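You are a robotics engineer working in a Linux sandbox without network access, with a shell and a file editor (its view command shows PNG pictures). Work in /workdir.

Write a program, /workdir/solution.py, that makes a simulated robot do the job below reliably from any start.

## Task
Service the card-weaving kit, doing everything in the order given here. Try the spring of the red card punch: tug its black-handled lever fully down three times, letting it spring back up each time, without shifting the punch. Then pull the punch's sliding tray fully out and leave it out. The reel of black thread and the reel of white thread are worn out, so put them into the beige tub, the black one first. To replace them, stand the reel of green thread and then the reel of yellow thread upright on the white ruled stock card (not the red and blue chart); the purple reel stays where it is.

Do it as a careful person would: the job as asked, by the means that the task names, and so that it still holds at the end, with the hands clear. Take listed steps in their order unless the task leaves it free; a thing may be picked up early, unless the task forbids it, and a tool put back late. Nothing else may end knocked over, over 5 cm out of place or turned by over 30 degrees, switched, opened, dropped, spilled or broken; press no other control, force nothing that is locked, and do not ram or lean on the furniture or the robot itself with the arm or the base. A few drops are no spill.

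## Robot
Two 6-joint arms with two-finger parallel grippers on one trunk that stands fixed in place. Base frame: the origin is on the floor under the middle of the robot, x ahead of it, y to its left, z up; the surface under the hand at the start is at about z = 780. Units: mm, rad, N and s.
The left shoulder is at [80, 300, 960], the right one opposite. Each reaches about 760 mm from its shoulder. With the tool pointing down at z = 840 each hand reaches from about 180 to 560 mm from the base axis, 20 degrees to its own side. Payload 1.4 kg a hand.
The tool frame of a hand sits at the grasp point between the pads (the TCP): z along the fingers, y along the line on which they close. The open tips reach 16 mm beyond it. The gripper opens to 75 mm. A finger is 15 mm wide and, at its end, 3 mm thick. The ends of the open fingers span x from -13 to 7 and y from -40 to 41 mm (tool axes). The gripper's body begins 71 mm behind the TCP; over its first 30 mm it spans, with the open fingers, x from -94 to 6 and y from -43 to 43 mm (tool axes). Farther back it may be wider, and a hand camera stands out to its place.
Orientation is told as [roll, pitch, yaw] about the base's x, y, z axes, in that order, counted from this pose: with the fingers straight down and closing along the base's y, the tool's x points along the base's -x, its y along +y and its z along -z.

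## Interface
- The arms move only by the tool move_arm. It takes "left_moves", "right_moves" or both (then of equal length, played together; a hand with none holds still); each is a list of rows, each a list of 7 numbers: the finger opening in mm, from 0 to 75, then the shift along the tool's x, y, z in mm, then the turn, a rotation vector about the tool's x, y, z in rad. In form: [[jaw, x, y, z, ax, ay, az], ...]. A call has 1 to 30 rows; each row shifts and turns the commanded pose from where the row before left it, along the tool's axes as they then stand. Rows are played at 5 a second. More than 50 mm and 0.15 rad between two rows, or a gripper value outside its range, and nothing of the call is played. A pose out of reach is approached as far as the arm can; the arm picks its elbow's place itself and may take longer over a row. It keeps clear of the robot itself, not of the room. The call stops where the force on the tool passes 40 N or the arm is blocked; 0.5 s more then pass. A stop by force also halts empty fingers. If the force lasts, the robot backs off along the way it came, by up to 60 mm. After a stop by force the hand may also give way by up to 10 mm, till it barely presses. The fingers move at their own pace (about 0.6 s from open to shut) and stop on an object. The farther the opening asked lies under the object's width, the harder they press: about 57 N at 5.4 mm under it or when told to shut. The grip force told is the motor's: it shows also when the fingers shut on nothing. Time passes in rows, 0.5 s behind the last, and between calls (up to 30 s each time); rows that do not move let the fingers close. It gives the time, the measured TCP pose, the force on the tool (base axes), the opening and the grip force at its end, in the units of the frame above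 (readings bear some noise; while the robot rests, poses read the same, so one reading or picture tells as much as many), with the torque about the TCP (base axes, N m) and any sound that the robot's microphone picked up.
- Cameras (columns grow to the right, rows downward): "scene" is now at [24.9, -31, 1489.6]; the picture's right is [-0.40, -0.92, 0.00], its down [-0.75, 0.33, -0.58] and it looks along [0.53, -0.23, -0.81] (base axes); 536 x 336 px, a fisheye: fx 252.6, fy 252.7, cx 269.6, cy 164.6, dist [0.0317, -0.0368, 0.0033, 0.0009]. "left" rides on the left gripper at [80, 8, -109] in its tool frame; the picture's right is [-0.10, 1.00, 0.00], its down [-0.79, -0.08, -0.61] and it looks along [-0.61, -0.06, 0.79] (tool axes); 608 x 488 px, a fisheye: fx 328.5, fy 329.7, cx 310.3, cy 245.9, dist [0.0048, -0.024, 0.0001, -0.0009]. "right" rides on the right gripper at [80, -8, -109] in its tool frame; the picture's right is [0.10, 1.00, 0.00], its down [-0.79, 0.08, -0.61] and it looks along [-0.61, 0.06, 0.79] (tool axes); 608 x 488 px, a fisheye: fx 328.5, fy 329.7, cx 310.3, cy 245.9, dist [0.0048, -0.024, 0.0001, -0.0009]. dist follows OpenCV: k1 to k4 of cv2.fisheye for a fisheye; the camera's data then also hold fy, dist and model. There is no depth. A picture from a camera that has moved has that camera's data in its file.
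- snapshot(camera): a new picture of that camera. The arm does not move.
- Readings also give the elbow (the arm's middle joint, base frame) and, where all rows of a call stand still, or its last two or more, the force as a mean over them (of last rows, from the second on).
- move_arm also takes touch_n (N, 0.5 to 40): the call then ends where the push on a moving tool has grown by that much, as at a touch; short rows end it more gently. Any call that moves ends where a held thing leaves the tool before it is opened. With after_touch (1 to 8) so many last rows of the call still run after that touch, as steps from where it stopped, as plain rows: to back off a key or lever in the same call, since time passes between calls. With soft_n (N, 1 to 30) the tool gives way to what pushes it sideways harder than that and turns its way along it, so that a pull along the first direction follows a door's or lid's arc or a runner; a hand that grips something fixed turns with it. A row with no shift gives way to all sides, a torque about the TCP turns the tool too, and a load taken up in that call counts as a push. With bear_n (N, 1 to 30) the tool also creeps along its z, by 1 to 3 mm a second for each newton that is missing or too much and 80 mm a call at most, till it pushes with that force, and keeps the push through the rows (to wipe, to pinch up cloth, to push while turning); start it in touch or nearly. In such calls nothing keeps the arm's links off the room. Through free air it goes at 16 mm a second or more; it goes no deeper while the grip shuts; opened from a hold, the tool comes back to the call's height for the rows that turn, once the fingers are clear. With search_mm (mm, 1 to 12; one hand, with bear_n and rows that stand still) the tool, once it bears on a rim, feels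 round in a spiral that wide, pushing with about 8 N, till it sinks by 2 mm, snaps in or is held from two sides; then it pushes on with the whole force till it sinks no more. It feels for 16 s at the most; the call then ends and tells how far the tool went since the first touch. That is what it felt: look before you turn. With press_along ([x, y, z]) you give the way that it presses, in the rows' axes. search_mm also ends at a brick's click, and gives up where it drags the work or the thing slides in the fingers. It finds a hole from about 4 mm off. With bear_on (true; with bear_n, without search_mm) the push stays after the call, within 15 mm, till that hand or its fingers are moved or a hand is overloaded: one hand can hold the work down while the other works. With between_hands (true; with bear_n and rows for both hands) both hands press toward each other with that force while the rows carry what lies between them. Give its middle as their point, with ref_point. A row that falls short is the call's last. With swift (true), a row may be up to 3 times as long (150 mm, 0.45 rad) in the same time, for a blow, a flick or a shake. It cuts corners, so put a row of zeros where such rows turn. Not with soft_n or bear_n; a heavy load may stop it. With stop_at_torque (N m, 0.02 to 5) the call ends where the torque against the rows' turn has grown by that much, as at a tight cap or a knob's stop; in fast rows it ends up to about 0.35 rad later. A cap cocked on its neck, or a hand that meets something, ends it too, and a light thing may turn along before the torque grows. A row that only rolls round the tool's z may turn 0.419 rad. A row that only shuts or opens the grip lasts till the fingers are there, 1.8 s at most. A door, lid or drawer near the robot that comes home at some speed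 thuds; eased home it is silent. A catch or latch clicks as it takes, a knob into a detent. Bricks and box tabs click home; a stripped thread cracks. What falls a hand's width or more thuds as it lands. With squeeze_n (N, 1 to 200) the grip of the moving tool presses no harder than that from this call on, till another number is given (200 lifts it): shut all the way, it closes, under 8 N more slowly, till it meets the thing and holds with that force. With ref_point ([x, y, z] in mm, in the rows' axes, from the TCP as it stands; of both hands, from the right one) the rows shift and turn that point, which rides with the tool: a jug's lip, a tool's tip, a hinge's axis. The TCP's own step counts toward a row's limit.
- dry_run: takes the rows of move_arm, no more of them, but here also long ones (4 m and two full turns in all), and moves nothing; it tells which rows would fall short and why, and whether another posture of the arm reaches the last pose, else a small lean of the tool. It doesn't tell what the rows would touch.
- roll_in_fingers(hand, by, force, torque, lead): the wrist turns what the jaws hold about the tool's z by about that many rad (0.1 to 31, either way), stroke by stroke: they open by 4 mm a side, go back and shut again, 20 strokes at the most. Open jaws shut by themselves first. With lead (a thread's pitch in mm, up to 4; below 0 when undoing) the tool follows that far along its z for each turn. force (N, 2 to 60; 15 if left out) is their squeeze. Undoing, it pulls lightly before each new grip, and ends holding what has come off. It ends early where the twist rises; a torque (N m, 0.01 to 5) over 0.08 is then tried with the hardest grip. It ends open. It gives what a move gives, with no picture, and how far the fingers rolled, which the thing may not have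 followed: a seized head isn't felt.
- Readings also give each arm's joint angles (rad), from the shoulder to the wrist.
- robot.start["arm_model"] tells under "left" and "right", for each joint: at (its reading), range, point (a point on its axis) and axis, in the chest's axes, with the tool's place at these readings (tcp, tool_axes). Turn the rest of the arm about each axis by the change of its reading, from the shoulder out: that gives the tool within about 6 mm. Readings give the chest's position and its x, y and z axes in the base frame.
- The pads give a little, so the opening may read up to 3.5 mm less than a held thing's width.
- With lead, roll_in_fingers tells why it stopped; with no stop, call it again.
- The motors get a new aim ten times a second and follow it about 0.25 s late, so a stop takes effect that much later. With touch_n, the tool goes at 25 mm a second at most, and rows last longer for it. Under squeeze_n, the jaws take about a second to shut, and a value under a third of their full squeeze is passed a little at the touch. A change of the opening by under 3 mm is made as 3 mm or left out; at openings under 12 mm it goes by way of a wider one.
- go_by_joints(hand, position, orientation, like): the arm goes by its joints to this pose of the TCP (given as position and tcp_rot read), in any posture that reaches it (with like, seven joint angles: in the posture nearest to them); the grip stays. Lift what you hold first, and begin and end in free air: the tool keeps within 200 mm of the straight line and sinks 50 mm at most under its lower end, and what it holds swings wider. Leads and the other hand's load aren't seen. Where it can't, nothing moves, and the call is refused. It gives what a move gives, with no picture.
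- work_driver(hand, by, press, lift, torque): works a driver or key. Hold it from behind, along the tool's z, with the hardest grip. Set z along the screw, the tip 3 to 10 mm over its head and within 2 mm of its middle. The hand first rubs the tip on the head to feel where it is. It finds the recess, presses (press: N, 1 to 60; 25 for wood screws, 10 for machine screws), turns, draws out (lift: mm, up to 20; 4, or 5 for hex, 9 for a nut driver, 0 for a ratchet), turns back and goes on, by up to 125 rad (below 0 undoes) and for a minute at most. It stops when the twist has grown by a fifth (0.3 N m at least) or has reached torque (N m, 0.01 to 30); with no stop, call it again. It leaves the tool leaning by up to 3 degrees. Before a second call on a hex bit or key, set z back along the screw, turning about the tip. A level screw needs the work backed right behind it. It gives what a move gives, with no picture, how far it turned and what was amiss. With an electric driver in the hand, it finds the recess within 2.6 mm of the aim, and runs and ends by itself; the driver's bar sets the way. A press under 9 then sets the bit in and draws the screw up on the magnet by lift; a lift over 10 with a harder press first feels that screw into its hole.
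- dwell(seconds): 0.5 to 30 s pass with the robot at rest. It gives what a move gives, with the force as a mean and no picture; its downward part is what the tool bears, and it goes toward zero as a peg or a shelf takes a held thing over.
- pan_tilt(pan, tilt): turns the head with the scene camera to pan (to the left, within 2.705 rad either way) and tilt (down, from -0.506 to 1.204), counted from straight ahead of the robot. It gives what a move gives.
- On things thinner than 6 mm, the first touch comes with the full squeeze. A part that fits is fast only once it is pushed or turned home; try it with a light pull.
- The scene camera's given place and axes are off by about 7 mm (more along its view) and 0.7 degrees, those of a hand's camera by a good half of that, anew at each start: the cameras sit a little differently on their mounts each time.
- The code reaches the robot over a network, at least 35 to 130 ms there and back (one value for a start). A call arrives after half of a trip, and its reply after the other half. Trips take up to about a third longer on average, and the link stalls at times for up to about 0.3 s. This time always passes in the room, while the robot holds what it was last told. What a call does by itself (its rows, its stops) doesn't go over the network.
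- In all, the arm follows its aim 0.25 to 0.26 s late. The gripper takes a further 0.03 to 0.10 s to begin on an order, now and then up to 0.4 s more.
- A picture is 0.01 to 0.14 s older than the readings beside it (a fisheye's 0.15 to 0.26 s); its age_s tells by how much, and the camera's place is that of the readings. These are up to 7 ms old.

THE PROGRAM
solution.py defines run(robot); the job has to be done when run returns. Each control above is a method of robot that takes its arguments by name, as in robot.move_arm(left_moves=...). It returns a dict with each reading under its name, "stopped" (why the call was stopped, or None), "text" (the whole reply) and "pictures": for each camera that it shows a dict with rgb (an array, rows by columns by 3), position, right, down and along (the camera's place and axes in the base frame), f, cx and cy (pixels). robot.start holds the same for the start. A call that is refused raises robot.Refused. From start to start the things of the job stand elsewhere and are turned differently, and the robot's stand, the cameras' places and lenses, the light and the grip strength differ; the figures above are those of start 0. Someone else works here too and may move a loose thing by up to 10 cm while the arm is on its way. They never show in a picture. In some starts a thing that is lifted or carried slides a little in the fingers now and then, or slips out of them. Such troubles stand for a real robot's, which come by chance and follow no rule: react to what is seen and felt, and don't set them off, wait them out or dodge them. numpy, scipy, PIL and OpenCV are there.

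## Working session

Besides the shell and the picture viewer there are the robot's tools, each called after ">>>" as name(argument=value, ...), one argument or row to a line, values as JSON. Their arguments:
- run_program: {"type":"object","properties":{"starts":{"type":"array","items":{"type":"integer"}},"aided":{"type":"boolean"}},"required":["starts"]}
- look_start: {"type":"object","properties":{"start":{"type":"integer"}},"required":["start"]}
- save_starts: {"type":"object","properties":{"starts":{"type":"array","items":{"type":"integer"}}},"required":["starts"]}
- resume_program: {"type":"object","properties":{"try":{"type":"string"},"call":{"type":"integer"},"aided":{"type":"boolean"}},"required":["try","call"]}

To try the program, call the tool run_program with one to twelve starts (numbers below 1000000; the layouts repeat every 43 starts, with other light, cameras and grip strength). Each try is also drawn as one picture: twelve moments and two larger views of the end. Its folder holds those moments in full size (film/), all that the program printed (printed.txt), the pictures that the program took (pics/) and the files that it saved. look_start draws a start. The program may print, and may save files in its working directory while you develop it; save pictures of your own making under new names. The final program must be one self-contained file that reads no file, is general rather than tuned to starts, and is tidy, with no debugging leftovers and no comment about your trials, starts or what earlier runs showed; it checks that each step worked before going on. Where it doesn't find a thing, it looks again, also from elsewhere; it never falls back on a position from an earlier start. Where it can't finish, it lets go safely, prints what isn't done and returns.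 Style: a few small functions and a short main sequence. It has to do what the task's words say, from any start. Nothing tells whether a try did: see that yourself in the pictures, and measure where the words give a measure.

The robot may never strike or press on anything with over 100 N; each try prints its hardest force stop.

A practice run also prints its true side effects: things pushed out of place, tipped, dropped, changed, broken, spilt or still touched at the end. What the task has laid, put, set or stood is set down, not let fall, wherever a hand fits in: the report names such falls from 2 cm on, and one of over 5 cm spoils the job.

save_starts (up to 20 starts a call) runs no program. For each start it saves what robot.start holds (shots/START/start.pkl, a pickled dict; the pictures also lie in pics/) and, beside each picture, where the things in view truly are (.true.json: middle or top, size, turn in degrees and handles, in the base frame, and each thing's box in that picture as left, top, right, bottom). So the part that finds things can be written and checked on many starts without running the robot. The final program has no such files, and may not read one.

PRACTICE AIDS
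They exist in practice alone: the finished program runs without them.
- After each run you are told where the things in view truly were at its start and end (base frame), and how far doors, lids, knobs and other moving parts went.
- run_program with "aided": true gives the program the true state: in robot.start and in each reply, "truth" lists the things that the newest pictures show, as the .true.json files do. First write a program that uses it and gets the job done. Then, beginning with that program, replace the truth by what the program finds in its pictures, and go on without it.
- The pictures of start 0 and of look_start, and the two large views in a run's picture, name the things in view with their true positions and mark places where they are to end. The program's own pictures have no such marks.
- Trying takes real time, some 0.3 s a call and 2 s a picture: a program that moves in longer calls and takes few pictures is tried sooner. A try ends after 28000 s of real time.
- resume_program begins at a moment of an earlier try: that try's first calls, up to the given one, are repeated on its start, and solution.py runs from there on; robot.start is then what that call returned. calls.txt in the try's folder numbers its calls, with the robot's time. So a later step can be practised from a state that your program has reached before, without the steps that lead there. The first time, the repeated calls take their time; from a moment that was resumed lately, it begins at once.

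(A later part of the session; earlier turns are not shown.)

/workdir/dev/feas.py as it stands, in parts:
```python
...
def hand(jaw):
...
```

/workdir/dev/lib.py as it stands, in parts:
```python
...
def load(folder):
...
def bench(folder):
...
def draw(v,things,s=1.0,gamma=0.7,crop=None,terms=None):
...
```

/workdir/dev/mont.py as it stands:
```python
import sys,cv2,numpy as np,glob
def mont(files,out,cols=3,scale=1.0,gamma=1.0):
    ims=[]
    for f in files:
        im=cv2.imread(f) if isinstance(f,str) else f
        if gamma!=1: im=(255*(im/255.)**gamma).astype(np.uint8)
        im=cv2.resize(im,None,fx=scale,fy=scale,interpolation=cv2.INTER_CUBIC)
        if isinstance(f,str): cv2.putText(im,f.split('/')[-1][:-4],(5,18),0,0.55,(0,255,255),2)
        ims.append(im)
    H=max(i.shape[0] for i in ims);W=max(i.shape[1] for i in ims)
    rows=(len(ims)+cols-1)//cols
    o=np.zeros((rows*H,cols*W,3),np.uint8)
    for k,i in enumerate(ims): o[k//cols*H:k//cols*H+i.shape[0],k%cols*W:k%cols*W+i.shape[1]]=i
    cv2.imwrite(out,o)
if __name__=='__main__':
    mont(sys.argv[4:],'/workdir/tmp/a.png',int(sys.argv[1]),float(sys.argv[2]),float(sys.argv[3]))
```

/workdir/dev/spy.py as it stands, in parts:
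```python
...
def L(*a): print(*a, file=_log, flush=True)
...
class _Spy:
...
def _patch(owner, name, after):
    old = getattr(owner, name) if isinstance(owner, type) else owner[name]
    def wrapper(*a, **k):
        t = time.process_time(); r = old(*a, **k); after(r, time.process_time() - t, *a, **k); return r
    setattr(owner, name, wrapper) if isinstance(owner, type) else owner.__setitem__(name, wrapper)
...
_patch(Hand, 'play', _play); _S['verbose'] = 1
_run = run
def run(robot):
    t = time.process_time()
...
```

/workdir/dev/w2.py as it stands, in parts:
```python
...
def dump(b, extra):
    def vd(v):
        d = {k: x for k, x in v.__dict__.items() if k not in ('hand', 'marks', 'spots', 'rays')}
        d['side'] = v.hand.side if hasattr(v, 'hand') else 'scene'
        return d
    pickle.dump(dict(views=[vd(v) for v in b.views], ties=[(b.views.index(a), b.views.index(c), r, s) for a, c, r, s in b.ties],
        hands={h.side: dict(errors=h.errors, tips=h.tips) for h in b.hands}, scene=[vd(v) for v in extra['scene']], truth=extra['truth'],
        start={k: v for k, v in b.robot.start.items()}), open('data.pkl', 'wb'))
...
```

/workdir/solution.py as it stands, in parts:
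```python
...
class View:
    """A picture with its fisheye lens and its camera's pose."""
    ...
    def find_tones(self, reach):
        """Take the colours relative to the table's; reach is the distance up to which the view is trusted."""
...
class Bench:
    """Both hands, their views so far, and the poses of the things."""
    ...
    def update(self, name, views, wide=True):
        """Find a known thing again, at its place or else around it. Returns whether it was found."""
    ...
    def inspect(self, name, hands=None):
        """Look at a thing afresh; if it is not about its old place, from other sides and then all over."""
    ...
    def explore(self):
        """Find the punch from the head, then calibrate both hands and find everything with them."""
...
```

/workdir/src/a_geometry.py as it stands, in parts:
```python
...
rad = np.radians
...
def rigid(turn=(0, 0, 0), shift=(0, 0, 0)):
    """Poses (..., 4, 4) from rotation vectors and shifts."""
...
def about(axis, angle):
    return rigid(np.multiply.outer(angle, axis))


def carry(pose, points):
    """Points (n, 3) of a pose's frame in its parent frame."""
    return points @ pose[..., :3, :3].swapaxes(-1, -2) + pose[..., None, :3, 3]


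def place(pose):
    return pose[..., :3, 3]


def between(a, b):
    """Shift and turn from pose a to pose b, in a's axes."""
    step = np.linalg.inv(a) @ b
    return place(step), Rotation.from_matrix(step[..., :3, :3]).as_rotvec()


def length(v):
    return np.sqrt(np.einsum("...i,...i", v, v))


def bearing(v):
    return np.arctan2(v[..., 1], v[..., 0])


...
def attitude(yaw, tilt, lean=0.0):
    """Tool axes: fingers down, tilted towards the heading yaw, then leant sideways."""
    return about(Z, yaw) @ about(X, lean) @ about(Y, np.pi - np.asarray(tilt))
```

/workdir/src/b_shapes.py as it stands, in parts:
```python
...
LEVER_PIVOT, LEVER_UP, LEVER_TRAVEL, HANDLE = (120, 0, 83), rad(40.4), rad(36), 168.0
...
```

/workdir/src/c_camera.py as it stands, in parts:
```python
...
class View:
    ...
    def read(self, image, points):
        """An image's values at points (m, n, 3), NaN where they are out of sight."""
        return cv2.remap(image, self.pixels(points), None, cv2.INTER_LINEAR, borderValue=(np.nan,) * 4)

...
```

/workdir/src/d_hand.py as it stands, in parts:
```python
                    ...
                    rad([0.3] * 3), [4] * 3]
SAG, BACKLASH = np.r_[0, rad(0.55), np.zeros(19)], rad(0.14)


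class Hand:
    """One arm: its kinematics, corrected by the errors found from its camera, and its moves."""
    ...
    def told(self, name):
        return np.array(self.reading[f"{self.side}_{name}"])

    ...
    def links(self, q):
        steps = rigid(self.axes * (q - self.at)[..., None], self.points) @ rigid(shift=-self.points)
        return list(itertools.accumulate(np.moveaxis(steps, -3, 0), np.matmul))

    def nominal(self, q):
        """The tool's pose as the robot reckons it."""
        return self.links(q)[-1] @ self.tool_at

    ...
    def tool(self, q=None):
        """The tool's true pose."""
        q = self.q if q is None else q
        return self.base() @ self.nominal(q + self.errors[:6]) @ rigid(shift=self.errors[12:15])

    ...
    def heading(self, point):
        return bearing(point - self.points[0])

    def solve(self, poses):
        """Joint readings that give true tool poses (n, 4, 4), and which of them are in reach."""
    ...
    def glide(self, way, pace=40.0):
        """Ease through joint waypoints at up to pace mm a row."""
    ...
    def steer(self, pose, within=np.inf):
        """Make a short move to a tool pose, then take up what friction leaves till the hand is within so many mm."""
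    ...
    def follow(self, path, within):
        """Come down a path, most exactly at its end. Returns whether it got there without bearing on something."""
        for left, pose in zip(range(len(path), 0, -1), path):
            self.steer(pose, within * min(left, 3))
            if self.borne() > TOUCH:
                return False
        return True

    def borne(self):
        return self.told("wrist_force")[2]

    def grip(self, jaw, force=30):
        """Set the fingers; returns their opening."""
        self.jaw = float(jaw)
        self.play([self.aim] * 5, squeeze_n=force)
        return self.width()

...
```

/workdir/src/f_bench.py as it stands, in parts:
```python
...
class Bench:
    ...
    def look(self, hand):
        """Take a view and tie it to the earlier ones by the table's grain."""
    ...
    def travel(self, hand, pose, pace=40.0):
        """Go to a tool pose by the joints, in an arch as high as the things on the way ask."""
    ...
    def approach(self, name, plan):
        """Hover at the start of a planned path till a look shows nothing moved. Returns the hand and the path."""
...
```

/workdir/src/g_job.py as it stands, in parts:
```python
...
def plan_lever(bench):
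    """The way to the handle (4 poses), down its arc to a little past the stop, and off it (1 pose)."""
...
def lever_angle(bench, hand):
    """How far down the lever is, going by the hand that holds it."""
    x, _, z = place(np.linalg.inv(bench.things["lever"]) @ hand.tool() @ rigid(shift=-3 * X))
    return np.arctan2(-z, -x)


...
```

```bash
cd /workdir; grep -v "survey" runs/013_start0/log.txt | cut -c1-150 | grep -A22 "tug_lever>grip" | sed 's/try_spring>//'; cat > tmp/t.py <<'EOF'
exec(open('/workdir/dev/lib.py').read())
b=bench('/workdir/runs/013_start0')
A=[];T=[]
for p in b.raw['plays']:
    h=b.H[p['side']]; q=p['q']; links=np.array(h.links(q)); now=h.nominal(q)
    ax=np.einsum('jab,jb->ja',links[:,:3,:3],h.axes); arms=place(now)-np.einsum('jab,jb->ja',links[:,:3,:3],h.points)-place(links)
    tau=-(np.cross(ax,arms)@p['F']/1000+ax@p['T'])
    A.append(p['aim']-q);T.append(tau)
    if 'tug' in p['where']: print(p['n'],np.round(1000*A[-1]),tau,q)
A=np.array(A);T=np.array(T)
for j in range(6):
    c=np.polyfit(T[:,j],A[:,j],1); print(j,1/c[0],1000*c[1],1000*np.std(A[:,j]-np.polyval(c,T[:,j])),np.std(T[:,j]))
EOF
python3 tmp/t.py
```

```text
#72 108s tug_lever>grip l n5 [631.8  67.5 969.3] y22 t48 l-0 F[ 3.2 -2.3  3.3] w33.8 g44.7
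      lag [-1.   5.9  8.1 -2.8  2.2 -2.8] T[2.1 3.7 1.8]
#73 110s tug_lever>steer l n4 [624.4  65.5 960.7] y23 t53 l-0 F[10.  -6.5  5.2] w33.8 g44.3
      lag [-0.6  0.9 26.5  2.7  3.9  1.8] T[1.7 4.8 0. ]
#74 111s tug_lever>steer l n5 [618.2  66.8 949.9] y23 t57 l-0 F[10.7 -5.5  4.6] w33.8 g44.3
      lag [ 2.6  1.4 40.9 23.7  0.6 10.5] T[ 2.9  5.3 -1.1]
#75 113s tug_lever>steer l n5 [611.5  65.6 937.1] y23 t61 l-1 F[ 7.3 -3.5  4. ] w33.8 g43.6
      lag [ 3.8  6.4 50.8 58.4 -6.  25.5] T[ 4.3  4.4 -0.5]
#76 114s tug_lever>steer l n5 [606.3  65.8 925.4] y24 t65 l-1 F[ 7.3 -3.7  6. ] w33.8 g44.2
      lag [  5.3  18.5  62.3  93.1 -13.6  45.6] T[ 4.8  3.7 -1.7]
#77 116s tug_lever>steer l n6 [602.4  64.7 915.5] y24 t70 l-1 F[ 7.2 -3.2  7.2] w33.8 g44.9
      lag [  7.4  45.7  66.5 137.7 -14.6  63.8] T[10.5  3.   2.2]
#78 118s tug_lever>steer l n6 [611.3  65.3 933.2] y23 t79 l-1 F[ 4.5 -1.8  2.3] w33.8 g43.4 STOP stopped in row 6 (left hand): the arm was 
#80 122s recover>grip l n5 [603.5  66.5 916.1] y24 t75 l-2 F[0.  1.8 2.1] w49.7 g0.0
      lag [  0.   0. -12. -62.   5. -63.] T[ 0.1 -1.3  0.8]
#81 124s recover>withdraw>steer l n3 [596.7  67.2 907. ] y24 t73 l-1 F[ 3.5 -1.6 -2.1] w49.7 g0.0
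      lag [  2.  -33.4  -7.2 -74.2  11.7 -65.6] T[ 0.3 -0.7  0. ]
#82 125s recover>withdraw>steer l n5 [592.3  64.9 937.9] y24 t75 l-2 F[ 5.2 -3.1 -0.6] w49.7 g0.1
      lag [  4.3 -30.6   1.4 -88.9  24.3 -70.6] T[-0.1 -0.3 -0.2]
#83 126s recover>withdraw>steer l n3 [586.3  64.7 946.6] y25 t75 l-2 F[ 7.1 -3.9 -2.5] w49.7 g0.0
      lag [  3.9 -33.2   5.7 -87.7  28.  -73.1] T[-0.4 -0.4 -0.4]
#84 127s recover>withdraw>steer l n3 [581.2  67.  957.4] y25 t76 l-2 F[ 3.3 -2.7 -1.1] w49.7 g0.0
      lag [  9.1 -32.4   6.7 -84.1  36.8 -72.8] T[-0.3 -0.2 -0.4]
63 [ 6.  8. 15. -4.  7.  7.] [-0.69  1.86  2.39  1.62  0.18 -0.06] [0.51 0.66 0.95 0.74 1.96 0.37]
64 [ 4. -5. 15. -4.  2.  3.] [ 0.11  0.64  0.87  0.61 -0.06 -0.01] [0.51 0.67 0.95 0.74 1.96 0.37]
65 [ 5. -9. 15. -3.  5.  7.] [ 0.06  1.03  1.36  0.93 -0.02 -0.02] [0.52 0.67 0.96 0.74 1.96 0.37]
68 [ -1.   5.   3. -16.  -1.  -3.] [ 0.06 -0.58 -1.82 -1.78 -0.12  0.17] [0.51 0.74 0.9  0.74 1.96 0.38]
69 [ -4.   7.  11. -11.  -7.  -4.] [-0.24  0.33  0.08 -0.11  0.03 -0.02] [0.5  0.75 0.89 0.72 1.96 0.37]
70 [ -5.   7.   7.  -4. -10.  -3.] [ 0.31 -0.8  -2.02 -1.92 -0.24  0.12] [0.49 0.82 0.83 0.71 1.95 0.36]
71 [-3.  5. 10. -6. -9. -3.] [ 0.9  -1.88 -3.39 -3.11 -0.45  0.27] [0.47 0.9  0.73 0.73 1.94 0.35]
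72 [-1.  6.  8. -3.  2. -3.] [-0.36  1.48  1.44  0.79 -0.03 -0.06] [0.47 0.9  0.73 0.72 1.93 0.35]
73 [-1.  1. 26.  3.  4.  2.] [-1.22  2.5   3.8   2.45  0.5  -0.16] [0.49 0.77 1.05 0.46 1.97 0.33]
74 [ 3.  1. 41. 24.  1. 11.] [-0.55  2.14  3.82  2.18  0.43  0.06] [0.51 0.69 1.28 0.23 2.01 0.32]
75 [ 4.  6. 51. 58. -6. 26.] [-0.18  1.84  2.91  1.35  0.16  0.24] [0.53 0.65 1.46 0.02 2.04 0.29]
76 [  5.  18.  62.  93. -14.  46.] [-0.39  3.08  3.89  1.68  0.26  0.34] [ 0.54  0.63  1.6  -0.17  2.07  0.27]
77 [  7.  46.  66. 138. -15.  64.] [ 0.27  3.55  4.1   1.54 -0.33  0.76] [ 0.56  0.63  1.71 -0.36  2.09  0.24]
0 3023.716841466659 1.2943444020724553 4.769104338986235 0.38669219362770235
1 187.4628332634719 -5.63596983394267 14.560350796849836 1.2044881950367574
2 147.6618148404167 6.257957371647634 12.76902363058387 1.8578709662551915
3 123.6821459796495 -7.626744820794985 40.735952029156024 1.2933142530966715
4 36.36601446257556 0.016519130368575725 9.376572862901103 0.23359728280466116
5 9.780554140259133 -9.380944899353238 23.65030783530087 0.1702844569777969
```

```bash
cd /workdir; python3 - <<'EOF'
s=open('dev/spy.py').read()
i=s.index("_run = run\n")
s=s[:i]+'''def _dump(name):
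    b = _S['bench']; index = {id(v): i for i, v in enumerate(b.views)}
    views = [{**{k: x for k, x in v.__dict__.items() if k not in ('hand', 'tones', 'matches')}, 'side': v.hand.side} for v in b.views]
    for v in views: v['rgb'] = cv2.imencode('.png', v['rgb'])[1]; v['free'] = cv2.imencode('.png', v['free'])[1]
    hands = {s: {k: x for k, x in h.__dict__.items() if k not in ('robot', 'reading')} for s, h in _S['hands'].items()}
    rest = {k: x for k, x in b.__dict__.items() if k not in ('robot', 'views', 'ties', 'hands', 'working')}
    pickle.dump(dict(start=_S['start'], views=views, things=b.things, plays=_S.get('plays'), truths=_S.get('truths'), n=_S['n'], rest=rest, hands=hands,
                     sides=[h.side for h in b.hands], working=b.working and b.working.side,
                     ties=[(index[id(a)], index[id(c)], r, s) for a, c, r, s in b.ties]), open(name, 'wb'))
def _restore(robot, file):
    d = pickle.load(open(file, 'rb')); now = robot.start; robot.start = _S['start'] = d['start']; b = Bench(robot); H = _S['hands']
    for s, h in H.items(): h.__dict__.update(d['hands'][s]); h.reading = now
    b.__dict__.update(d['rest']); b.hands = [H[s] for s in d['sides']]; b.working = H.get(d['working']); _S['n'] = d['n']
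    for x in d['views']:
        v = View.__new__(View); v.__dict__.update(x); v.hand = H[x['side']]
        v.rgb = cv2.imdecode(x['rgb'], 1); v.free = cv2.imdecode(x['free'], 0); v.find_tones(300); b.views.append(v)
    b.ties = [(b.views[a], b.views[c], r, s) for a, c, r, s in d['ties']]
    return b
def _mark(r, t, *a, **k):
    if _S.get('marks'): _dump(f"state{_S['n']}.pkl"); L(f"== state {_S['n']}")
_patch(Bench, 'explore', _mark); _patch(globals(), 'retry', _mark)
_run = run
def run(robot):
    t = time.process_time(); _S['start'] = robot.start
    try:
        _run(_Spy(robot))
    except Exception:
        print(traceback.format_exc()[-400:]); L(traceback.format_exc())
    print(f"calls {_S['n']} pictures {_S['pics']} cpu {time.process_time() - t:.0f}")
    _dump('bench.pkl')
'''
open('dev/spy.py','w').write(s)
EOF
cat > dev/build.sh <<'EOF'
#!/bin/sh
cd /workdir; cat src/*.py > solution.py; [ "$1" = clean ] || cat dev/spy.py $1 >> solution.py; python3 -c "import ast;ast.parse(open('/workdir/solution.py').read())"
EOF
cat > tmp/x.py <<'EOF'
_S['marks']=1
def _run(robot):
    bench = Bench(robot)
    bench.explore()
    bench.inspect("punch")
    _mark(0,0)
    print(len(open('/workdir/runs/013_start0/log.txt').read()))
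EOF
dev/build.sh tmp/x.py
```

```text
(no output)
```

>>> run_program(
  starts=[0],
  aided=true,
)

```text
start 0: the program ran to its end; ended at 93 s after 62 calls; force stops 0; side effects: none; picture: runs/014_start0/film.png
truly, at the start (base frame, mm): card punch lever middle [667.0, 60.0, 932.0], turned to -0.0 degrees (shut 0.0, open 36.0); card punch tray middle [659.0, 60.0, 801.0], slid to 0.0 (shut 0.0, open 120.0); thread spool middle [590.0, -154.0, 805.0], turned -90.0 degrees; waste tub middle [609.0, -359.0, 828.0], turned -3.0 degrees; thread spool middle [590.0, -186.0, 805.0], turned -90.0 degrees; thread spool middle [414.0, -112.0, 801.0], turned -168.0 degrees; pasteboard stock card middle [479.0, -236.0, 780.0], turned -92.0 degrees; thread spool middle [387.0, -155.0, 801.0], turned -90.0 degrees; ink pad middle [470.0, 450.0, 788.0], turned -90.0 degrees; thread spool middle [480.0, -470.0, 801.0], turned -90.0 degrees; sponge middle [600.0, 300.0, 796.0]; bead dish middle [590.0, -170.0, 796.0], turned -90.0 degrees; rubber stamp middle [630.0, 470.0, 819.0], turned -90.0 degrees; threading chart middle [733.0, -280.0, 780.0], its own corners [[677.0, -190.0, 780.0], [671.0, -365.0, 780.0], [789.0, -370.0, 780.0], [795.0, -194.0, 780.0]], 100% lying open; green card blank middle [740.0, 375.0, 780.0], turned -95.0 degrees; card punch middle [630.0, 60.0, 827.0], turned -90.0 degrees
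truly, at the end (base frame, mm): card punch lever middle [667.0, 60.0, 932.0], turned to -0.0 degrees (shut 0.0, open 36.0); card punch tray middle [659.0, 60.0, 801.0], slid to 0.0 (shut 0.0, open 120.0); thread spool middle [590.0, -154.0, 805.0], turned -90.0 degrees; waste tub middle [609.0, -359.0, 828.0], turned -3.0 degrees; thread spool middle [590.0, -186.0, 805.0], turned -90.0 degrees; thread spool middle [414.0, -112.0, 801.0], turned -168.0 degrees; pasteboard stock card middle [479.0, -236.0, 780.0], turned -92.0 degrees; thread spool middle [387.0, -155.0, 801.0], turned -90.0 degrees; sponge middle [600.0, 300.0, 796.0]; card punch middle [630.0, 60.0, 827.0], turned -90.0 degrees; card punch ram middle [729.0, 60.0, 839.0], slid to -0.0 (shut 0.0, open 10.0); thread spool middle [480.0, -470.0, 801.0], turned -90.0 degrees; green card blank middle [740.0, 375.0, 780.0], turned -95.0 degrees; pliers middle [842.0, 253.0, 788.0], turned 10.0 degrees; rubber stamp middle [630.0, 470.0, 819.0], turned -90.0 degrees; ink pad middle [470.0, 450.0, 788.0], turned -90.0 degrees
truly, parts that move: card punch lever turns from 0 (shut) to 36 (open) degrees: -0 at the start, -0 to -0 on the way, -0 at the end; card punch tray slides from 0 (shut) to 120 (open) mm: 0 at the start, 0 to 0 on the way, 0 at the end; card punch ram slides from 0 (shut) to 10 (open) mm: -0 at the start, -0 to -0 on the way, -0 at the end; bead box lid turns from 0 (shut) to 170 (open) degrees: -0 at the start, -0 to -0 on the way, -0 at the end
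9392
calls 62 pictures 19 cpu 14
```

```bash
cd /workdir; cat > tmp/sub.py <<'EOF'
def sub(f,a,b):
    f='/workdir/src/'+f; s=open(f).read(); assert s.count(a)==1,(f,a,s.count(a)); open(f,'w').write(s.replace(a,b))
EOF
python3 - <<'EOF'
exec(open('/workdir/tmp/sub.py').read())
sub('d_hand.py','''rad(0.14)
''','''rad(0.14)
STIFFNESS = np.array([1e5, 1e5, 1e5, 1.3e4, 1.3e4, 1.3e4])  # of the joints, N mm per rad
FRICTION = np.array([3.5, 11, 6, 5.5, 5.5, 5]) / 1000  # by how much they trail their aim
''')
sub('d_hand.py','''    def borne(self):''','''    def haul(self, pose, direction, force):
        """Draw what is gripped to a pose, with a force in one direction only. Returns the force that was lacking."""
        q = self.solve(pose[None])[0][0]
        levers = place(self.tool(q + 1e-4 * np.eye(6)) - self.tool(q)) @ direction / 1e-4
        self.glide([q + force * levers / STIFFNESS + FRICTION * np.tanh((q - self.q) / 0.01)], pace=12)
        return place(pose - self.tool()) @ direction / (levers ** 2 / STIFFNESS).sum()

    def borne(self):''')
EOF
cat > tmp/x.py <<'EOF'
def _run(robot):
    bench = _restore(robot, '/workdir/runs/014_start0/state62.pkl')
    for last in (30, 48):
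        hand, path = bench.approach("lever", lambda: plan_lever(bench))
        hand.follow(path[1:4], 2.5); hand.grip(0, 45)
        rest = bench.things["lever"]; force = 3
        def at(p, tilt):
            return rigid(shift=place(rest @ about(Y, -p) @ rigid(shift=-HANDLE * X))) @ attitude(bearing(rest[:3, 0]), rad(tilt)) @ rigid(shift=3 * X)
        try:
            for p in (6, 12, 18, 24, 29, 33, 36, 37, 38, 39):
                lack = hand.haul(at(rad(p), 48 + (last - 48) * min(p / 36, 1)), -(rest @ about(Y, -rad(p)))[:3, 2], force)
                print(p, f"{np.degrees(lever_angle(bench, hand)):.1f} F{force:.1f} lack {lack:.1f} off {length(place(hand.tool(hand.aim) - hand.tool())):.0f}")
                force += lack
        except Failed as e:
            print(e)
        hand.haul(at(rad(24), 48), Z, 0); print(np.degrees(lever_angle(bench, hand)))
        hand.grip(64)
        hand.steer(at(rad(24), 48) @ rigid(shift=-50 * Z))
EOF
dev/build.sh tmp/x.py
```

```text
(no output)
```

>>> resume_program(
  try="runs/014_start0",
  call=62,
  aided=true,
)

```text
start 0: the program ran to its end; ended at 162 s after 43 calls; force stops 0; side effects: none; picture: runs/015_start0/film.png
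truly, at the start (base frame, mm): card punch lever middle [667.0, 60.0, 932.0], turned to -0.0 degrees (shut 0.0, open 36.0); card punch tray middle [659.0, 60.0, 801.0], slid to 0.0 (shut 0.0, open 120.0); thread spool middle [590.0, -154.0, 805.0], turned -90.0 degrees; waste tub middle [609.0, -359.0, 828.0], turned -3.0 degrees; thread spool middle [590.0, -186.0, 805.0], turned -90.0 degrees; thread spool middle [414.0, -112.0, 801.0], turned -168.0 degrees; pasteboard stock card middle [479.0, -236.0, 780.0], turned -92.0 degrees; thread spool middle [387.0, -155.0, 801.0], turned -90.0 degrees; ink pad middle [470.0, 450.0, 788.0], turned -90.0 degrees; thread spool middle [480.0, -470.0, 801.0], turned -90.0 degrees; sponge middle [600.0, 300.0, 796.0]; bead dish middle [590.0, -170.0, 796.0], turned -90.0 degrees; rubber stamp middle [630.0, 470.0, 819.0], turned -90.0 degrees; threading chart middle [733.0, -280.0, 780.0], its own corners [[677.0, -190.0, 780.0], [671.0, -365.0, 780.0], [789.0, -370.0, 780.0], [795.0, -194.0, 780.0]], 100% lying open; green card blank middle [740.0, 375.0, 780.0], turned -95.0 degrees; card punch middle [630.0, 60.0, 827.0], turned -90.0 degrees
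truly, at the end (base frame, mm): card punch lever middle [667.0, 60.0, 932.0], turned to -0.0 degrees (shut 0.0, open 36.0); card punch tray middle [659.0, 60.0, 801.0], slid to -0.0 (shut 0.0, open 120.0); thread spool middle [590.0, -154.0, 805.0], turned -90.0 degrees; waste tub middle [609.0, -359.0, 828.0], turned -3.0 degrees; thread spool middle [590.0, -186.0, 805.0], turned -90.0 degrees; thread spool middle [414.0, -112.0, 801.0], turned -168.0 degrees; pasteboard stock card middle [479.0, -236.0, 780.0], turned -92.0 degrees; thread spool middle [387.0, -155.0, 801.0], turned -90.0 degrees; card punch middle [630.0, 60.0, 827.0], turned -90.0 degrees; card punch ram middle [729.0, 60.0, 839.0], slid to -0.0 (shut 0.0, open 10.0); bead dish middle [590.0, -170.0, 796.0], turned -90.0 degrees; sponge middle [600.0, 300.0, 796.0]; thread spool middle [480.0, -470.0, 801.0], turned -90.0 degrees; lace bobbin bag middle [779.0, -133.0, 789.0], turned -90.0 degrees; pliers middle [842.0, 253.0, 788.0], turned 10.0 degrees; green card blank middle [740.0, 375.0, 780.0], turned -95.0 degrees
truly, parts that move: card punch lever turns from 0 (shut) to 36 (open) degrees: -0 at the start, -0 to 29.3 on the way, -0 at the end; card punch tray slides from 0 (shut) to 120 (open) mm: 0 at the start, 0 to 0 on the way, -0 at the end; card punch ram slides from 0 (shut) to 10 (open) mm: -0 at the start, -0 to 8 on the way, -0 at the end; bead box lid turns from 0 (shut) to 170 (open) degrees: -0 at the start, -0 to -0 on the way, -0 at the end
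6 0.6 F3.0 lack 2.2 off 37
12 1.9 F5.2 lack 4.1 off 69
18 8.6 F9.3 lack 4.0 off 98
24 18.0 F13.3 lack 2.8 off 108
29 23.3 F16.1 lack 2.9 off 113
33 29.9 F19.1 lack 1.7 off 117
36 30.4 F20.8 lack 3.3 off 126
37 31.4 F24.1 lack 3.5 off 138
the left arm stopped: stopped in row 4 (left hand): the arm was blocked; the commanded pose is now the measured one
19.790717138204315
6 2.8 F3.0 lack 1.2 off 29
12 5.8 F4.2 lack 2.3 off 47
18 9.7 F6.6 lack 3.2 off 71
the left arm stopped: stopped in row 6 (left hand): the arm was blocked; the commanded pose is now the measured one
11.101512050993108
calls 105 pictures 2 cpu 2
```

```bash
cd /workdir; cut -c1-150 runs/015_start0/log.txt | sed 's/_run>//' | sed -n '14,75p'; ls runs/015_start0/film
```

```text
#70 105s follow>steer l n4 [631.7  62.8 971.7] y23 t48 l-0 F[-7.6  2.4 -2.9] w65.2 g0.0
      lag [-1.5 -0.  18.  -9.5 -6.6 -7.4] T[ 0.2 -0.8  0.4]
#71 106s follow>steer l n3 [630.6  62.8 966.4] y23 t48 l0 F[ 2.4 -1.6  2.1] w65.2 g0.1
      lag [-1.6 -7.  18.8 -5.1 -6.5 -2.3] T[0.4 0.1 0.5]
#72 107s follow>steer l n3 [630.1  65.  964.1] y23 t47 l0 F[ 7.9 -4.1  2.2] w65.2 g0.1
      lag [  2.3 -11.9  10.6  -0.7  -2.3   0.7] T[0.5 0.  0.3]
#73 108s follow>steer l n3 [629.5  62.6 965.7] y23 t48 l0 F[ 1.4 -1.1 -0.1] w65.2 g0.0
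      lag [  2.2 -18.8  11.4  -1.3   1.8   3.8] T[-0.3  0.1 -0.3]
#74 110s follow>steer l n3 [629.1  62.9 968.7] y23 t48 l0 F[-7.8  4.6 -4.3] w65.2 g0.0
      lag [  2.1 -25.8  24.3 -13.9   4.    1.8] T[-0.3 -0.6 -0.4]
#75 112s grip l n5 [629.1  65.  970.2] y23 t48 l0 F[ 6.3 -3.4  1.6] w33.8 g44.6
      lag [  2.1 -21.8  22.3 -15.9  -1.   -0.2] T[ 0.3 -0.7 -0.2]
#76 114s haul l n6 [628.1  63.7 968.6] y23 t48 l0 F[10.7 -5.8  7. ] w33.8 g44.3
      lag [  7.2  -0.1  53.2  64.3 -33.5  20.3] T[3.7 0.1 1. ]
#77 116s haul l n6 [626.   64.  965.6] y23 t47 l-0 F[1.4 0.7 6.7] w33.8 g44.2
      lag [  9.7  35.   57.4 130.9 -55.7  38.2] T[ 1.7 -5.  -1.8]
#78 118s haul l n7 [614.8  64.3 949.4] y23 t43 l0 F[ 3.5 -0.1 12.5] w33.8 g44.9
      lag [ 10.2  75.2  74.9 152.6 -69.6  34.4] T[-0.2 -6.  -3.3]
#79 119s haul l n6 [602.1  64.6 925.1] y24 t39 l0 F[-7.2  6.  11.8] w33.8 g44.9
      lag [  8.  103.1  68.4 162.4 -68.   25.9] T[-0.7 -6.2 -3.6]
#80 121s haul l n4 [596.5  64.6 910.8] y24 t35 l1 F[-8.2  5.5 14.1] w33.8 g45.1
      lag [  5.2 109.6  90.6 135.3 -66.5  22.1] T[-3.2 -6.6 -2.7]
#81 122s haul l n4 [591.5  63.4 892.1] y24 t32 l1 F[-1.3  1.9 18.1] w33.8 g44.9
      lag [  2.7 123.   87.  136.9 -58.   18.2] T[-1.1 -4.5 -2.5]
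#82 123s haul l n3 [591.   63.4 890.6] y24 t31 l1 F[-5.5  3.6 20.7] w33.8 g44.8
      lag [  1.4 131.3 114.6 103.2 -60.9  17.9] T[-2.6 -5.4 -2.3]
#83 125s haul l n4 [590.1  63.9 888. ] y24 t31 l1 F[ 0.   0.6 24.1] w33.8 g44.7
      lag [  2.5 148.1 122.5 113.7 -64.5  18. ] T[2.5 1.2 0.3]
#84 126s haul l n4 [600.8  63.8 916.4] y23 t36 l0 F[-2.9  0.4  7.5] w33.1 g40.7 STOP stopped in row 4 (left hand): the arm was blocked; the comma
#85 128s haul l n8 [601.3  61.1 919. ] y24 t49 l-0 F[ 4.1 -1.3  8.8] w33.8 g44.9
      lag [ 5.5 -8.4 31.5 -8.9  1.6  5.5] T[ 2.7  4.8 -0.8]
#86 130s grip l n5 [592.1  66.7 893. ] y24 t46 l1 F[ 0.8 -0.1  2.3] w63.7 g0.1
      lag [  5.5 -32.4   5.5 -27.9  13.6 -13.5] T[ 0.5 -1.   0. ]
#87 132s steer l n7 [556.3  60.5 922.9] y26 t45 l0 F[ 0.4  1.3 -0.5] w63.7 g0.1
      lag [  4.9 -70.6  17.5 -48.   33.7 -20.5] T[-0.2  0.1 -0.4]
   plan_lever [] left [ 581.4   62.9 1013.1] y25 t48 l0 .. [629.7  63.1 969.7] y23 t48 l0 .. [543.5  62.8 883.6] y26 t71 l0 0.1s
#88 134s approach>travel l n5 [578.8  64.6 981.8] y25 t44 l1 F[-1.5  0.1 -0.3] w63.7 g0.0
      lag [  4.9 -50.6   1.4 -29.4  22.  -19.6] T[0.7 0.1 0.4]
#89 136s approach>grip l n5 [577.7  62.1 981.8] y25 t44 l1 F[-3.9  2.5 -2.3] w63.7 g0.2
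      lag [  4.9 -50.6   1.4 -29.4  22.  -19.6] T[-0.1 -0.7  0.5]
#90 137s approach>steer l n5 [ 581.    61.3 1000.5] y25 t46 l0 F[-2.2  1.9 -3.4] w63.7 g0.0
      lag [  5.4 -83.3  24.8 -54.9  34.  -23.2] T[-0.8  0.2 -0.4]
#91 139s approach>steer l n4 [ 582.4   63.4 1011.9] y25 t48 l0 F[ 0.3 -0.8 -1.9] w63.7 g0.1
      lag [  7.8 -94.9  43.1 -68.3  36.9 -23.8] T[-0.9 -0.5 -0.3]
#93 picture 2 left approach>refresh>look>view
   view 18 ties 6 0.5s
#94 142s follow>steer l n4 [ 595.6   64.9 1012. ] y24 t50 l-1 F[-2.1  0.  -0.1] w63.7 g0.0
      lag [  0.  -56.3  24.3 -61.8  25.2 -28.2] T[0.2 0.9 0. ]
#95 143s follow>steer l n4 [600.9  66.3 995.3] y24 t48 l0 F[-10.5   5.9  -4.7] w63.7 g0.1
      lag [ -0.8 -52.8   9.5 -44.2  18.5 -23.6] T[-0.4 -0.8  0.7]
#96 144s follow>steer l n4 [614.2  66.8 983.5] y23 t48 l0 F[-8.4  4.5 -3.3] w63.7 g0.1
      lag [ -1.3 -43.9  -6.3 -34.6  14.4 -24.4] T[ 0.1 -0.5  0.3]
#97 146s follow>steer l n4 [630.4  66.7 970.5] y22 t48 l0 F[-5.   2.2 -0.8] w63.7 g0.1
      lag [ -0.6 -45.3  -2.  -35.2  13.2 -19.1] T[ 0.1 -0.1  0.5]
#98 148s grip l n5 [631.2  66.  969.7] y22 t48 l-0 F[0.  0.4 0.8] w33.8 g44.9
      lag [  1.4 -51.3   7.  -38.2  22.2 -21.1] T[ 0.  -0.9  0.8]
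#99 150s haul l n8 [624.5  60.9 962.5] y22 t50 l-0 F[ 3.9 -2.6  9.3] w33.8 g44.9
      lag [ 5.9  0.9 29.9 69.5 -4.6 19.9] T[ 1.9 -1.7 -1.7]
#100 152s haul l n5 [621.   63.4 955. ] y23 t52 l-0 F[-4.6  4.4  7.2] w33.8 g45.2
      lag [  5.9  14.1  37.4 107.6 -22.3  32.5] T[ 3.  -4.4 -3.4]
#101 154s haul l n5 [614.6  63.2 945.8] y23 t52 l-0 F[ 2.7 -0.1 12.4] w33.8 g44.9
      lag [  6.3  36.   52.6 136.2 -41.2  37.5] T[ 4.  -4.8 -3.1]
00_0s.png
01_11s.png
02_27s.png
03_40s.png
04_54s.png
05_65s.png
06_92s.png
07_104s.png
08_116s.png
09_130s.png
10_152s.png
11_162s.png
```

View /workdir/runs/015_start0/film.png

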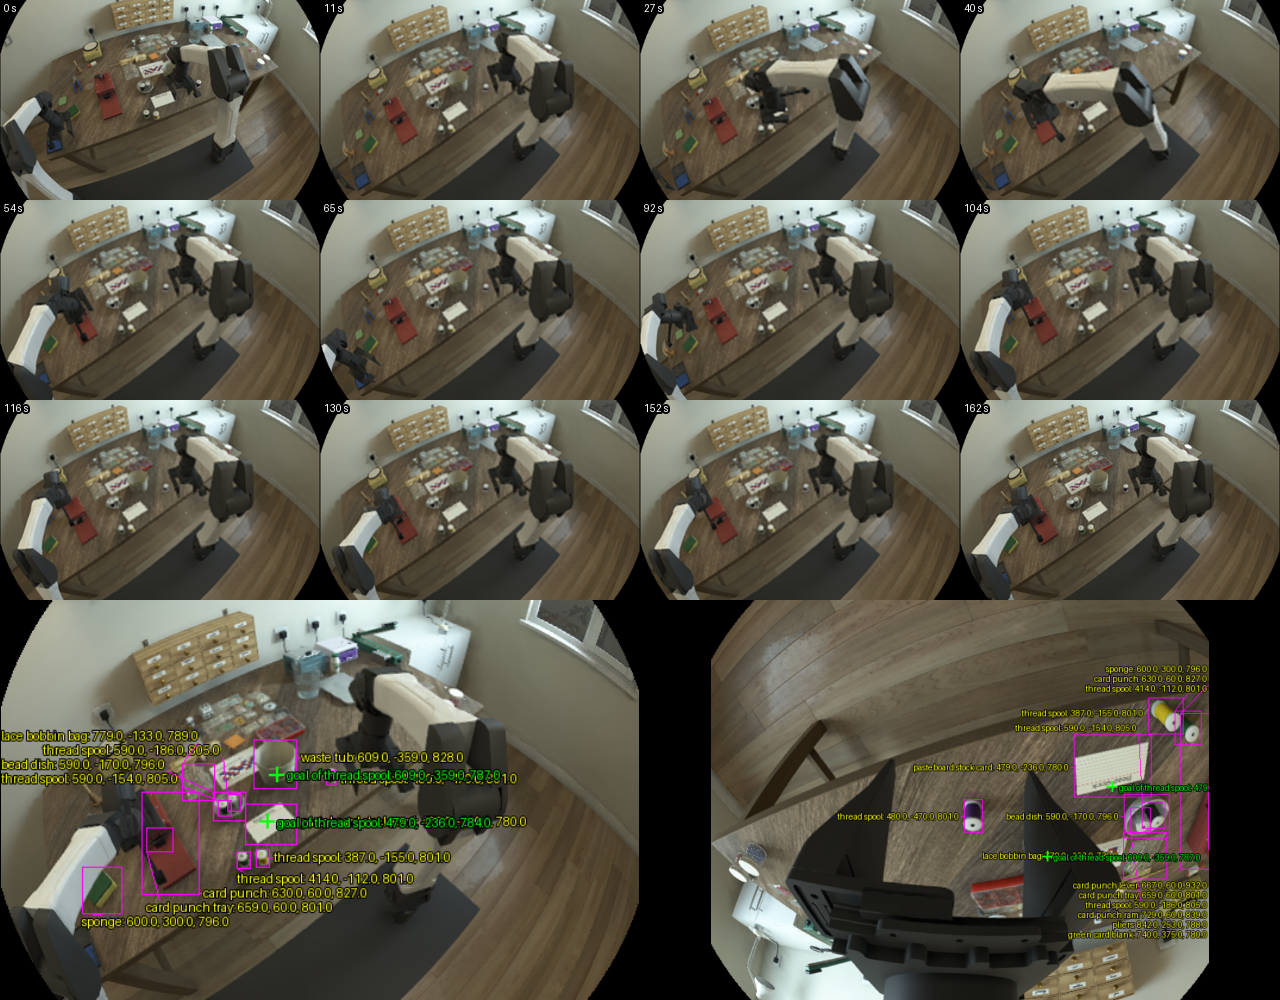

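```bash
cd /workdir; cat > tmp/x.py <<'EOF'
def _run(robot):
    bench = _restore(robot, '/workdir/runs/014_start0/state62.pkl')
    def haul(self, pose, direction, force):
        q = self.solve(pose[None])[0][0]
        levers = place(self.tool(q + 1e-4 * np.eye(6)) - self.tool(q)) / 1e-4
        self.glide([q + levers @ force / STIFFNESS + FRICTION * np.tanh((q - self.q) / 0.01)], pace=12)
        return place(pose - self.tool()) @ direction / ((levers @ direction) ** 2 / STIFFNESS).sum()
    for last, slant, squeeze in ((30, 0.35, 25), (40, 0.5, 45)):
        hand, path = bench.approach("lever", lambda: plan_lever(bench))
        rest = bench.things["lever"]; force = 6
        def at(p, tilt):
            return rigid(shift=place(rest @ about(Y, -p) @ rigid(shift=-178 * X))) @ attitude(bearing(rest[:3, 0]), rad(tilt)) @ rigid(shift=3 * X)
        hand.follow([path[1], path[2], at(0, 48)], 2.5); hand.grip(0, squeeze)
        try:
            for p in (6, 12, 18, 24, 29, 33, 36, 38, 40, 42, 44, 46, 46, 46,46):
                frame = rest @ about(Y, -rad(p)); out = about(Z, hand.heading(place(hand.tool())))[:3, 0]
                lack = haul(hand, at(rad(p), 48 + (last - 48) * min(p / 30, 1)), -frame[:3, 2], force * (-frame[:3, 2] + slant * frame[:3, 0]))
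                sh, tu = between(hand.tool(hand.aim), hand.tool())
                print(p, f"{np.degrees(lever_angle(bench, hand)):.1f} F{force:.1f} lack {lack:.1f} off {length(sh):.0f} {length(tu):.2f} {hand.told('wrist_force')}")
                force += lack + (1.5 if p < 30 else 0)
        except Failed as e:
            print(str(e)[:50])
        hand.haul(at(rad(20), 48), Z, 0)
        hand.grip(64); hand.aim = hand.q - hand.slack
        hand.steer(at(rad(20), 48) @ rigid(shift=-50 * Z))
EOF
dev/build.sh tmp/x.py
```

```text
(no output)
```

>>> resume_program(
  try="runs/014_start0",
  call=62,
  aided=true,
)

```text
start 0: the program ran to its end; ended at 169 s after 49 calls; force stops 0; side effects: none; picture: runs/016_start0/film.png
truly, at the start (base frame, mm): card punch lever middle [667.0, 60.0, 932.0], turned to -0.0 degrees (shut 0.0, open 36.0); card punch tray middle [659.0, 60.0, 801.0], slid to 0.0 (shut 0.0, open 120.0); thread spool middle [590.0, -154.0, 805.0], turned -90.0 degrees; waste tub middle [609.0, -359.0, 828.0], turned -3.0 degrees; thread spool middle [590.0, -186.0, 805.0], turned -90.0 degrees; thread spool middle [414.0, -112.0, 801.0], turned -168.0 degrees; pasteboard stock card middle [479.0, -236.0, 780.0], turned -92.0 degrees; thread spool middle [387.0, -155.0, 801.0], turned -90.0 degrees; ink pad middle [470.0, 450.0, 788.0], turned -90.0 degrees; thread spool middle [480.0, -470.0, 801.0], turned -90.0 degrees; sponge middle [600.0, 300.0, 796.0]; bead dish middle [590.0, -170.0, 796.0], turned -90.0 degrees; rubber stamp middle [630.0, 470.0, 819.0], turned -90.0 degrees; threading chart middle [733.0, -280.0, 780.0], its own corners [[677.0, -190.0, 780.0], [671.0, -365.0, 780.0], [789.0, -370.0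, 780.0], [795.0, -194.0, 780.0]], 100% lying open; green card blank middle [740.0, 375.0, 780.0], turned -95.0 degrees; card punch middle [630.0, 60.0, 827.0], turned -90.0 degrees
truly, at the end (base frame, mm): card punch lever middle [667.0, 60.0, 932.0], turned to -0.0 degrees (shut 0.0, open 36.0); card punch tray middle [659.0, 60.0, 801.0], slid to 0.1 (shut 0.0, open 120.0); thread spool middle [590.0, -154.0, 805.0], turned -90.0 degrees; waste tub middle [609.0, -359.0, 828.0], turned -3.0 degrees; thread spool middle [590.0, -186.0, 805.0], turned -90.0 degrees; thread spool middle [414.0, -112.0, 801.0], turned -168.0 degrees; pasteboard stock card middle [479.0, -236.0, 780.0], turned -92.0 degrees; thread spool middle [387.0, -155.0, 801.0], turned -90.0 degrees; card punch middle [630.0, 60.0, 827.0], turned -90.0 degrees; card punch ram middle [729.0, 60.0, 839.0], slid to -0.0 (shut 0.0, open 10.0); bead dish middle [590.0, -170.0, 796.0], turned -90.0 degrees; thread spool middle [480.0, -470.0, 801.0], turned -90.0 degrees; sponge middle [600.0, 300.0, 796.0]; lace bobbin bag middle [779.0, -133.0, 789.0], turned -90.0 degrees; pliers middle [842.0, 253.0, 788.0], turned 10.0 degrees; green card blank middle [740.0, 375.0, 780.0], turned -95.0 degrees
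truly, parts that move: card punch lever turns from 0 (shut) to 36 (open) degrees: -0 at the start, -0 to 29.3 on the way, -0 at the end; card punch tray slides from 0 (shut) to 120 (open) mm: 0 at the start, 0 to 0.1 on the way, 0.1 at the end; card punch ram slides from 0 (shut) to 10 (open) mm: -0 at the start, -0 to 8 on the way, -0 at the end
6 1.8 F6.0 lack 1.8 off 62 0.19 [-0.7  2.5  4.7]
12 7.8 F9.3 lack 1.9 off 82 0.25 [-0.3  2.   8. ]
18 16.1 F12.7 lack 0.9 off 88 0.26 [-6.1  5.1  9.1]
24 21.5 F15.1 lack 1.3 off 91 0.26 [-9.1  4.8 12.8]
29 26.9 F17.9 lack 1.2 off 94 0.25 [-3.   0.9 16.1]
33 30.0 F20.6 lack 1.8 off 96 0.24 [-1.4 -0.2 18.3]
36 30.2 F22.4 lack 3.6 off 107 0.24 [-3.3  0.3 21.4]
38 32.7 F26.1 lack 3.4 off 125 0.27 [-7.3  1.8 24.6]
the left arm stopped: stopped in row 4 (left hand)
6 2.8 F6.0 lack 1.3 off 51 0.17 [1.3 1.  4.4]
12 6.2 F8.8 lack 2.4 off 77 0.25 [ 4.  -0.1  9.9]
18 14.3 F12.8 lack 1.6 off 93 0.29 [-5.9  5.1  9.5]
24 22.4 F15.9 lack 0.7 off 103 0.30 [-6.3  4.6 14.2]
29 27.0 F18.1 lack 1.0 off 107 0.30 [-4.7  0.9 18. ]
33 30.8 F20.6 lack 1.1 off 110 0.28 [-7.3  3.  21.6]
36 31.1 F21.7 lack 2.7 off 114 0.27 [-8.1  1.6 23.6]
38 32.7 F24.4 lack 3.0 off 124 0.28 [-10.1   0.7  25.4]
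the left arm stopped: stopped in row 4 (left hand)
calls 111 pictures 2 cpu 2
```

```bash
cd /workdir; cat > tmp/x.py <<'EOF'
def _run(robot):
    bench = _restore(robot, '/workdir/runs/014_start0/state62.pkl')
    def haul(self, pose, direction, force):
        q = self.solve(pose[None])[0][0]
        levers = place(self.tool(q + 1e-4 * np.eye(6)) - self.tool(q)) / 1e-4
        self.glide([q + levers @ force / STIFFNESS + FRICTION * np.tanh((q - self.q) / 0.01)], pace=12)
        return place(pose - self.tool()) @ direction / ((levers @ direction) ** 2 / STIFFNESS).sum()
    other = _S['hands']['right']; P = bench.things['punch']
    bench.working = None
    bench.travel(other, P @ rigid(shift=(-10, -150, 130)) @ attitude(rad(45), rad(48))); bench.working = None
    def peek():
        bench.look(other); r = robot.dwell(seconds=0.5); print([(t['name'][11:], t['now']) for t in r['truth'] if 'now' in t])
    peek()
    for last, slant, squeeze in ((30, 0.35, 45),):
        hand, path = bench.approach("lever", lambda: plan_lever(bench))
        rest = bench.things["lever"]; force = 6
        def at(p, tilt):
            return rigid(shift=place(rest @ about(Y, -p) @ rigid(shift=-178 * X))) @ attitude(bearing(rest[:3, 0]), rad(tilt)) @ rigid(shift=3 * X)
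        hand.follow([path[1], path[2], at(0, 48)], 2.5); hand.grip(0, squeeze)
        try:
            for p in (6, 12, 18, 24, 29, 33, 36):
                frame = rest @ about(Y, -rad(p))
                lack = haul(hand, at(rad(p), 48 + (last - 48) * min(p / 30, 1)), -frame[:3, 2], force * (-frame[:3, 2] + slant * frame[:3, 0]))
                sh, tu = between(hand.tool(hand.aim), hand.tool())
                print(p, f"{np.degrees(lever_angle(bench, hand)):.1f} F{force:.1f} off {length(sh):.0f}", [t['now'] for t in hand.reading['truth'] if 'now' in t])
                force += lack + (1.5 if p < 30 else 0)
            peek()
            for n in (25, 30, 30):
                hand.reading = robot.move_arm(left_moves=[[0] * 7] * 15, bear_n=n)
                print(n, hand.reading['stopped'], hand.told('wrist_force'), f"{np.degrees(lever_angle(bench, hand)):.1f}", [t['now'] for t in hand.reading['truth'] if 'now' in t])
            peek()
        except Failed as e:
            print(str(e)[:50])
EOF
dev/build.sh tmp/x.py
```

```text
(no output)
```

>>> resume_program(
  try="runs/014_start0",
  call=62,
  aided=true,
)

```text
start 0: the program ran to its end; ended at 140 s after 29 calls; force stops 0; side effects: punch lever is still touched; picture: runs/017_start0/film.png
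truly, at the start (base frame, mm): card punch lever middle [667.0, 60.0, 932.0], turned to -0.0 degrees (shut 0.0, open 36.0); card punch tray middle [659.0, 60.0, 801.0], slid to 0.0 (shut 0.0, open 120.0); thread spool middle [590.0, -154.0, 805.0], turned -90.0 degrees; waste tub middle [609.0, -359.0, 828.0], turned -3.0 degrees; thread spool middle [590.0, -186.0, 805.0], turned -90.0 degrees; thread spool middle [414.0, -112.0, 801.0], turned -168.0 degrees; pasteboard stock card middle [479.0, -236.0, 780.0], turned -92.0 degrees; thread spool middle [387.0, -155.0, 801.0], turned -90.0 degrees; ink pad middle [470.0, 450.0, 788.0], turned -90.0 degrees; thread spool middle [480.0, -470.0, 801.0], turned -90.0 degrees; sponge middle [600.0, 300.0, 796.0]; bead dish middle [590.0, -170.0, 796.0], turned -90.0 degrees; rubber stamp middle [630.0, 470.0, 819.0], turned -90.0 degrees; threading chart middle [733.0, -280.0, 780.0], its own corners [[677.0, -190.0, 780.0], [671.0, -365.0, 780.0], [789.0, -370.0, 780.0], [795.0, -194.0, 780.0]], 100% lying open; green card blank middle [740.0, 375.0, 780.0], turned -95.0 degrees; card punch middle [630.0, 60.0, 827.0], turned -90.0 degrees
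truly, at the end (base frame, mm): card punch lever middle [644.0, 60.0, 886.0], turned to 27.9 degrees (shut 0.0, open 36.0); card punch tray middle [659.0, 60.0, 801.0], slid to 0.0 (shut 0.0, open 120.0); thread spool middle [590.0, -154.0, 805.0], turned -90.0 degrees; waste tub middle [609.0, -359.0, 828.0], turned -3.0 degrees; thread spool middle [590.0, -186.0, 805.0], turned -90.0 degrees; thread spool middle [414.0, -112.0, 801.0], turned -168.0 degrees; pasteboard stock card middle [479.0, -236.0, 780.0], turned -92.0 degrees; thread spool middle [387.0, -155.0, 801.0], turned -90.0 degrees; card punch middle [630.0, 60.0, 827.0], turned -90.0 degrees; bead dish middle [590.0, -170.0, 796.0], turned -90.0 degrees; card punch ram middle [729.0, 60.0, 832.0], slid to 7.6 (shut 0.0, open 10.0); lace bobbin bag middle [779.0, -133.0, 789.0], turned -90.0 degrees; threading chart middle [733.0, -280.0, 780.0], its own corners [[677.0, -190.0, 780.0], [671.0, -365.0, 780.0], [789.0, -370.0, 780.0], [795.0, -194.0, 780.0]], 100% lying open; sponge middle [600.0, 300.0, 796.0]; drop spindle middle [870.0, -121.0, 796.0], turned -13.0 degrees; old card packet middle [894.0, -134.0, 782.0], turned -90.0 degrees
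truly, parts that move: card punch lever turns from 0 (shut) to 36 (open) degrees: -0 at the start, -0 to 29.3 on the way, 27.9 at the end; card punch tray slides from 0 (shut) to 120 (open) mm: 0 at the start, 0 to 0 on the way, 0 at the end; card punch ram slides from 0 (shut) to 10 (open) mm: -0 at the start, -0 to 8 on the way, 7.6 at the end
[('lever', -0.0), ('tray', 0.0), ('ram', -0.0)]
6 1.3 F6.0 off 62 [0.0, 0.0, 0.0]
12 5.8 F9.5 off 89 [4.0, 0.0, 1.1]
18 14.4 F13.7 off 100 [13.0, 0.0, 3.5]
24 20.9 F16.9 off 102 [20.0, 0.0, 5.4]
29 27.4 F20.1 off 102 [26.6, 0.0, 7.2]
33 30.0 F22.5 off 103 [29.3, 0.0, 8.0]
36 30.7 F24.3 off 112 [29.3, 0.0, 8.0]
[('lever', 29.3), ('tray', -0.0), ('ram', 8.0)]
25 None [-12.8   3.6  24.1] 30.5 [29.3, -0.0, 8.0]
30 stopped in row 8 (left hand): the arm was blocked; the commanded pose is now the measured one [-4.1  1.   7.2] 21.8 [21.5, -0.0, 5.9]
30 None [-10.4   1.   21.7] 28.1 [27.8, 0.0, 7.6]
[('lever', 27.9), ('tray', 0.0), ('ram', 7.6)]
calls 91 pictures 4 cpu 3
```

```bash
cd /workdir; cat > tmp/t.py <<'EOF'
exec(open('/workdir/dev/lib.py').read())
b=bench('/workdir/runs/017_start0')
P=b.things['punch']; c=carry(P,np.array([[50.,0,75]]))[0]
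vs=[v for v in b.views[17:] if v.side=='right']
mont([draw(v,{},2.5,0.55,(c,150)) for v in vs[:2]],'/workdir/tmp/a.png',2)
EOF
python3 tmp/t.py
```

```text
(no output)
```

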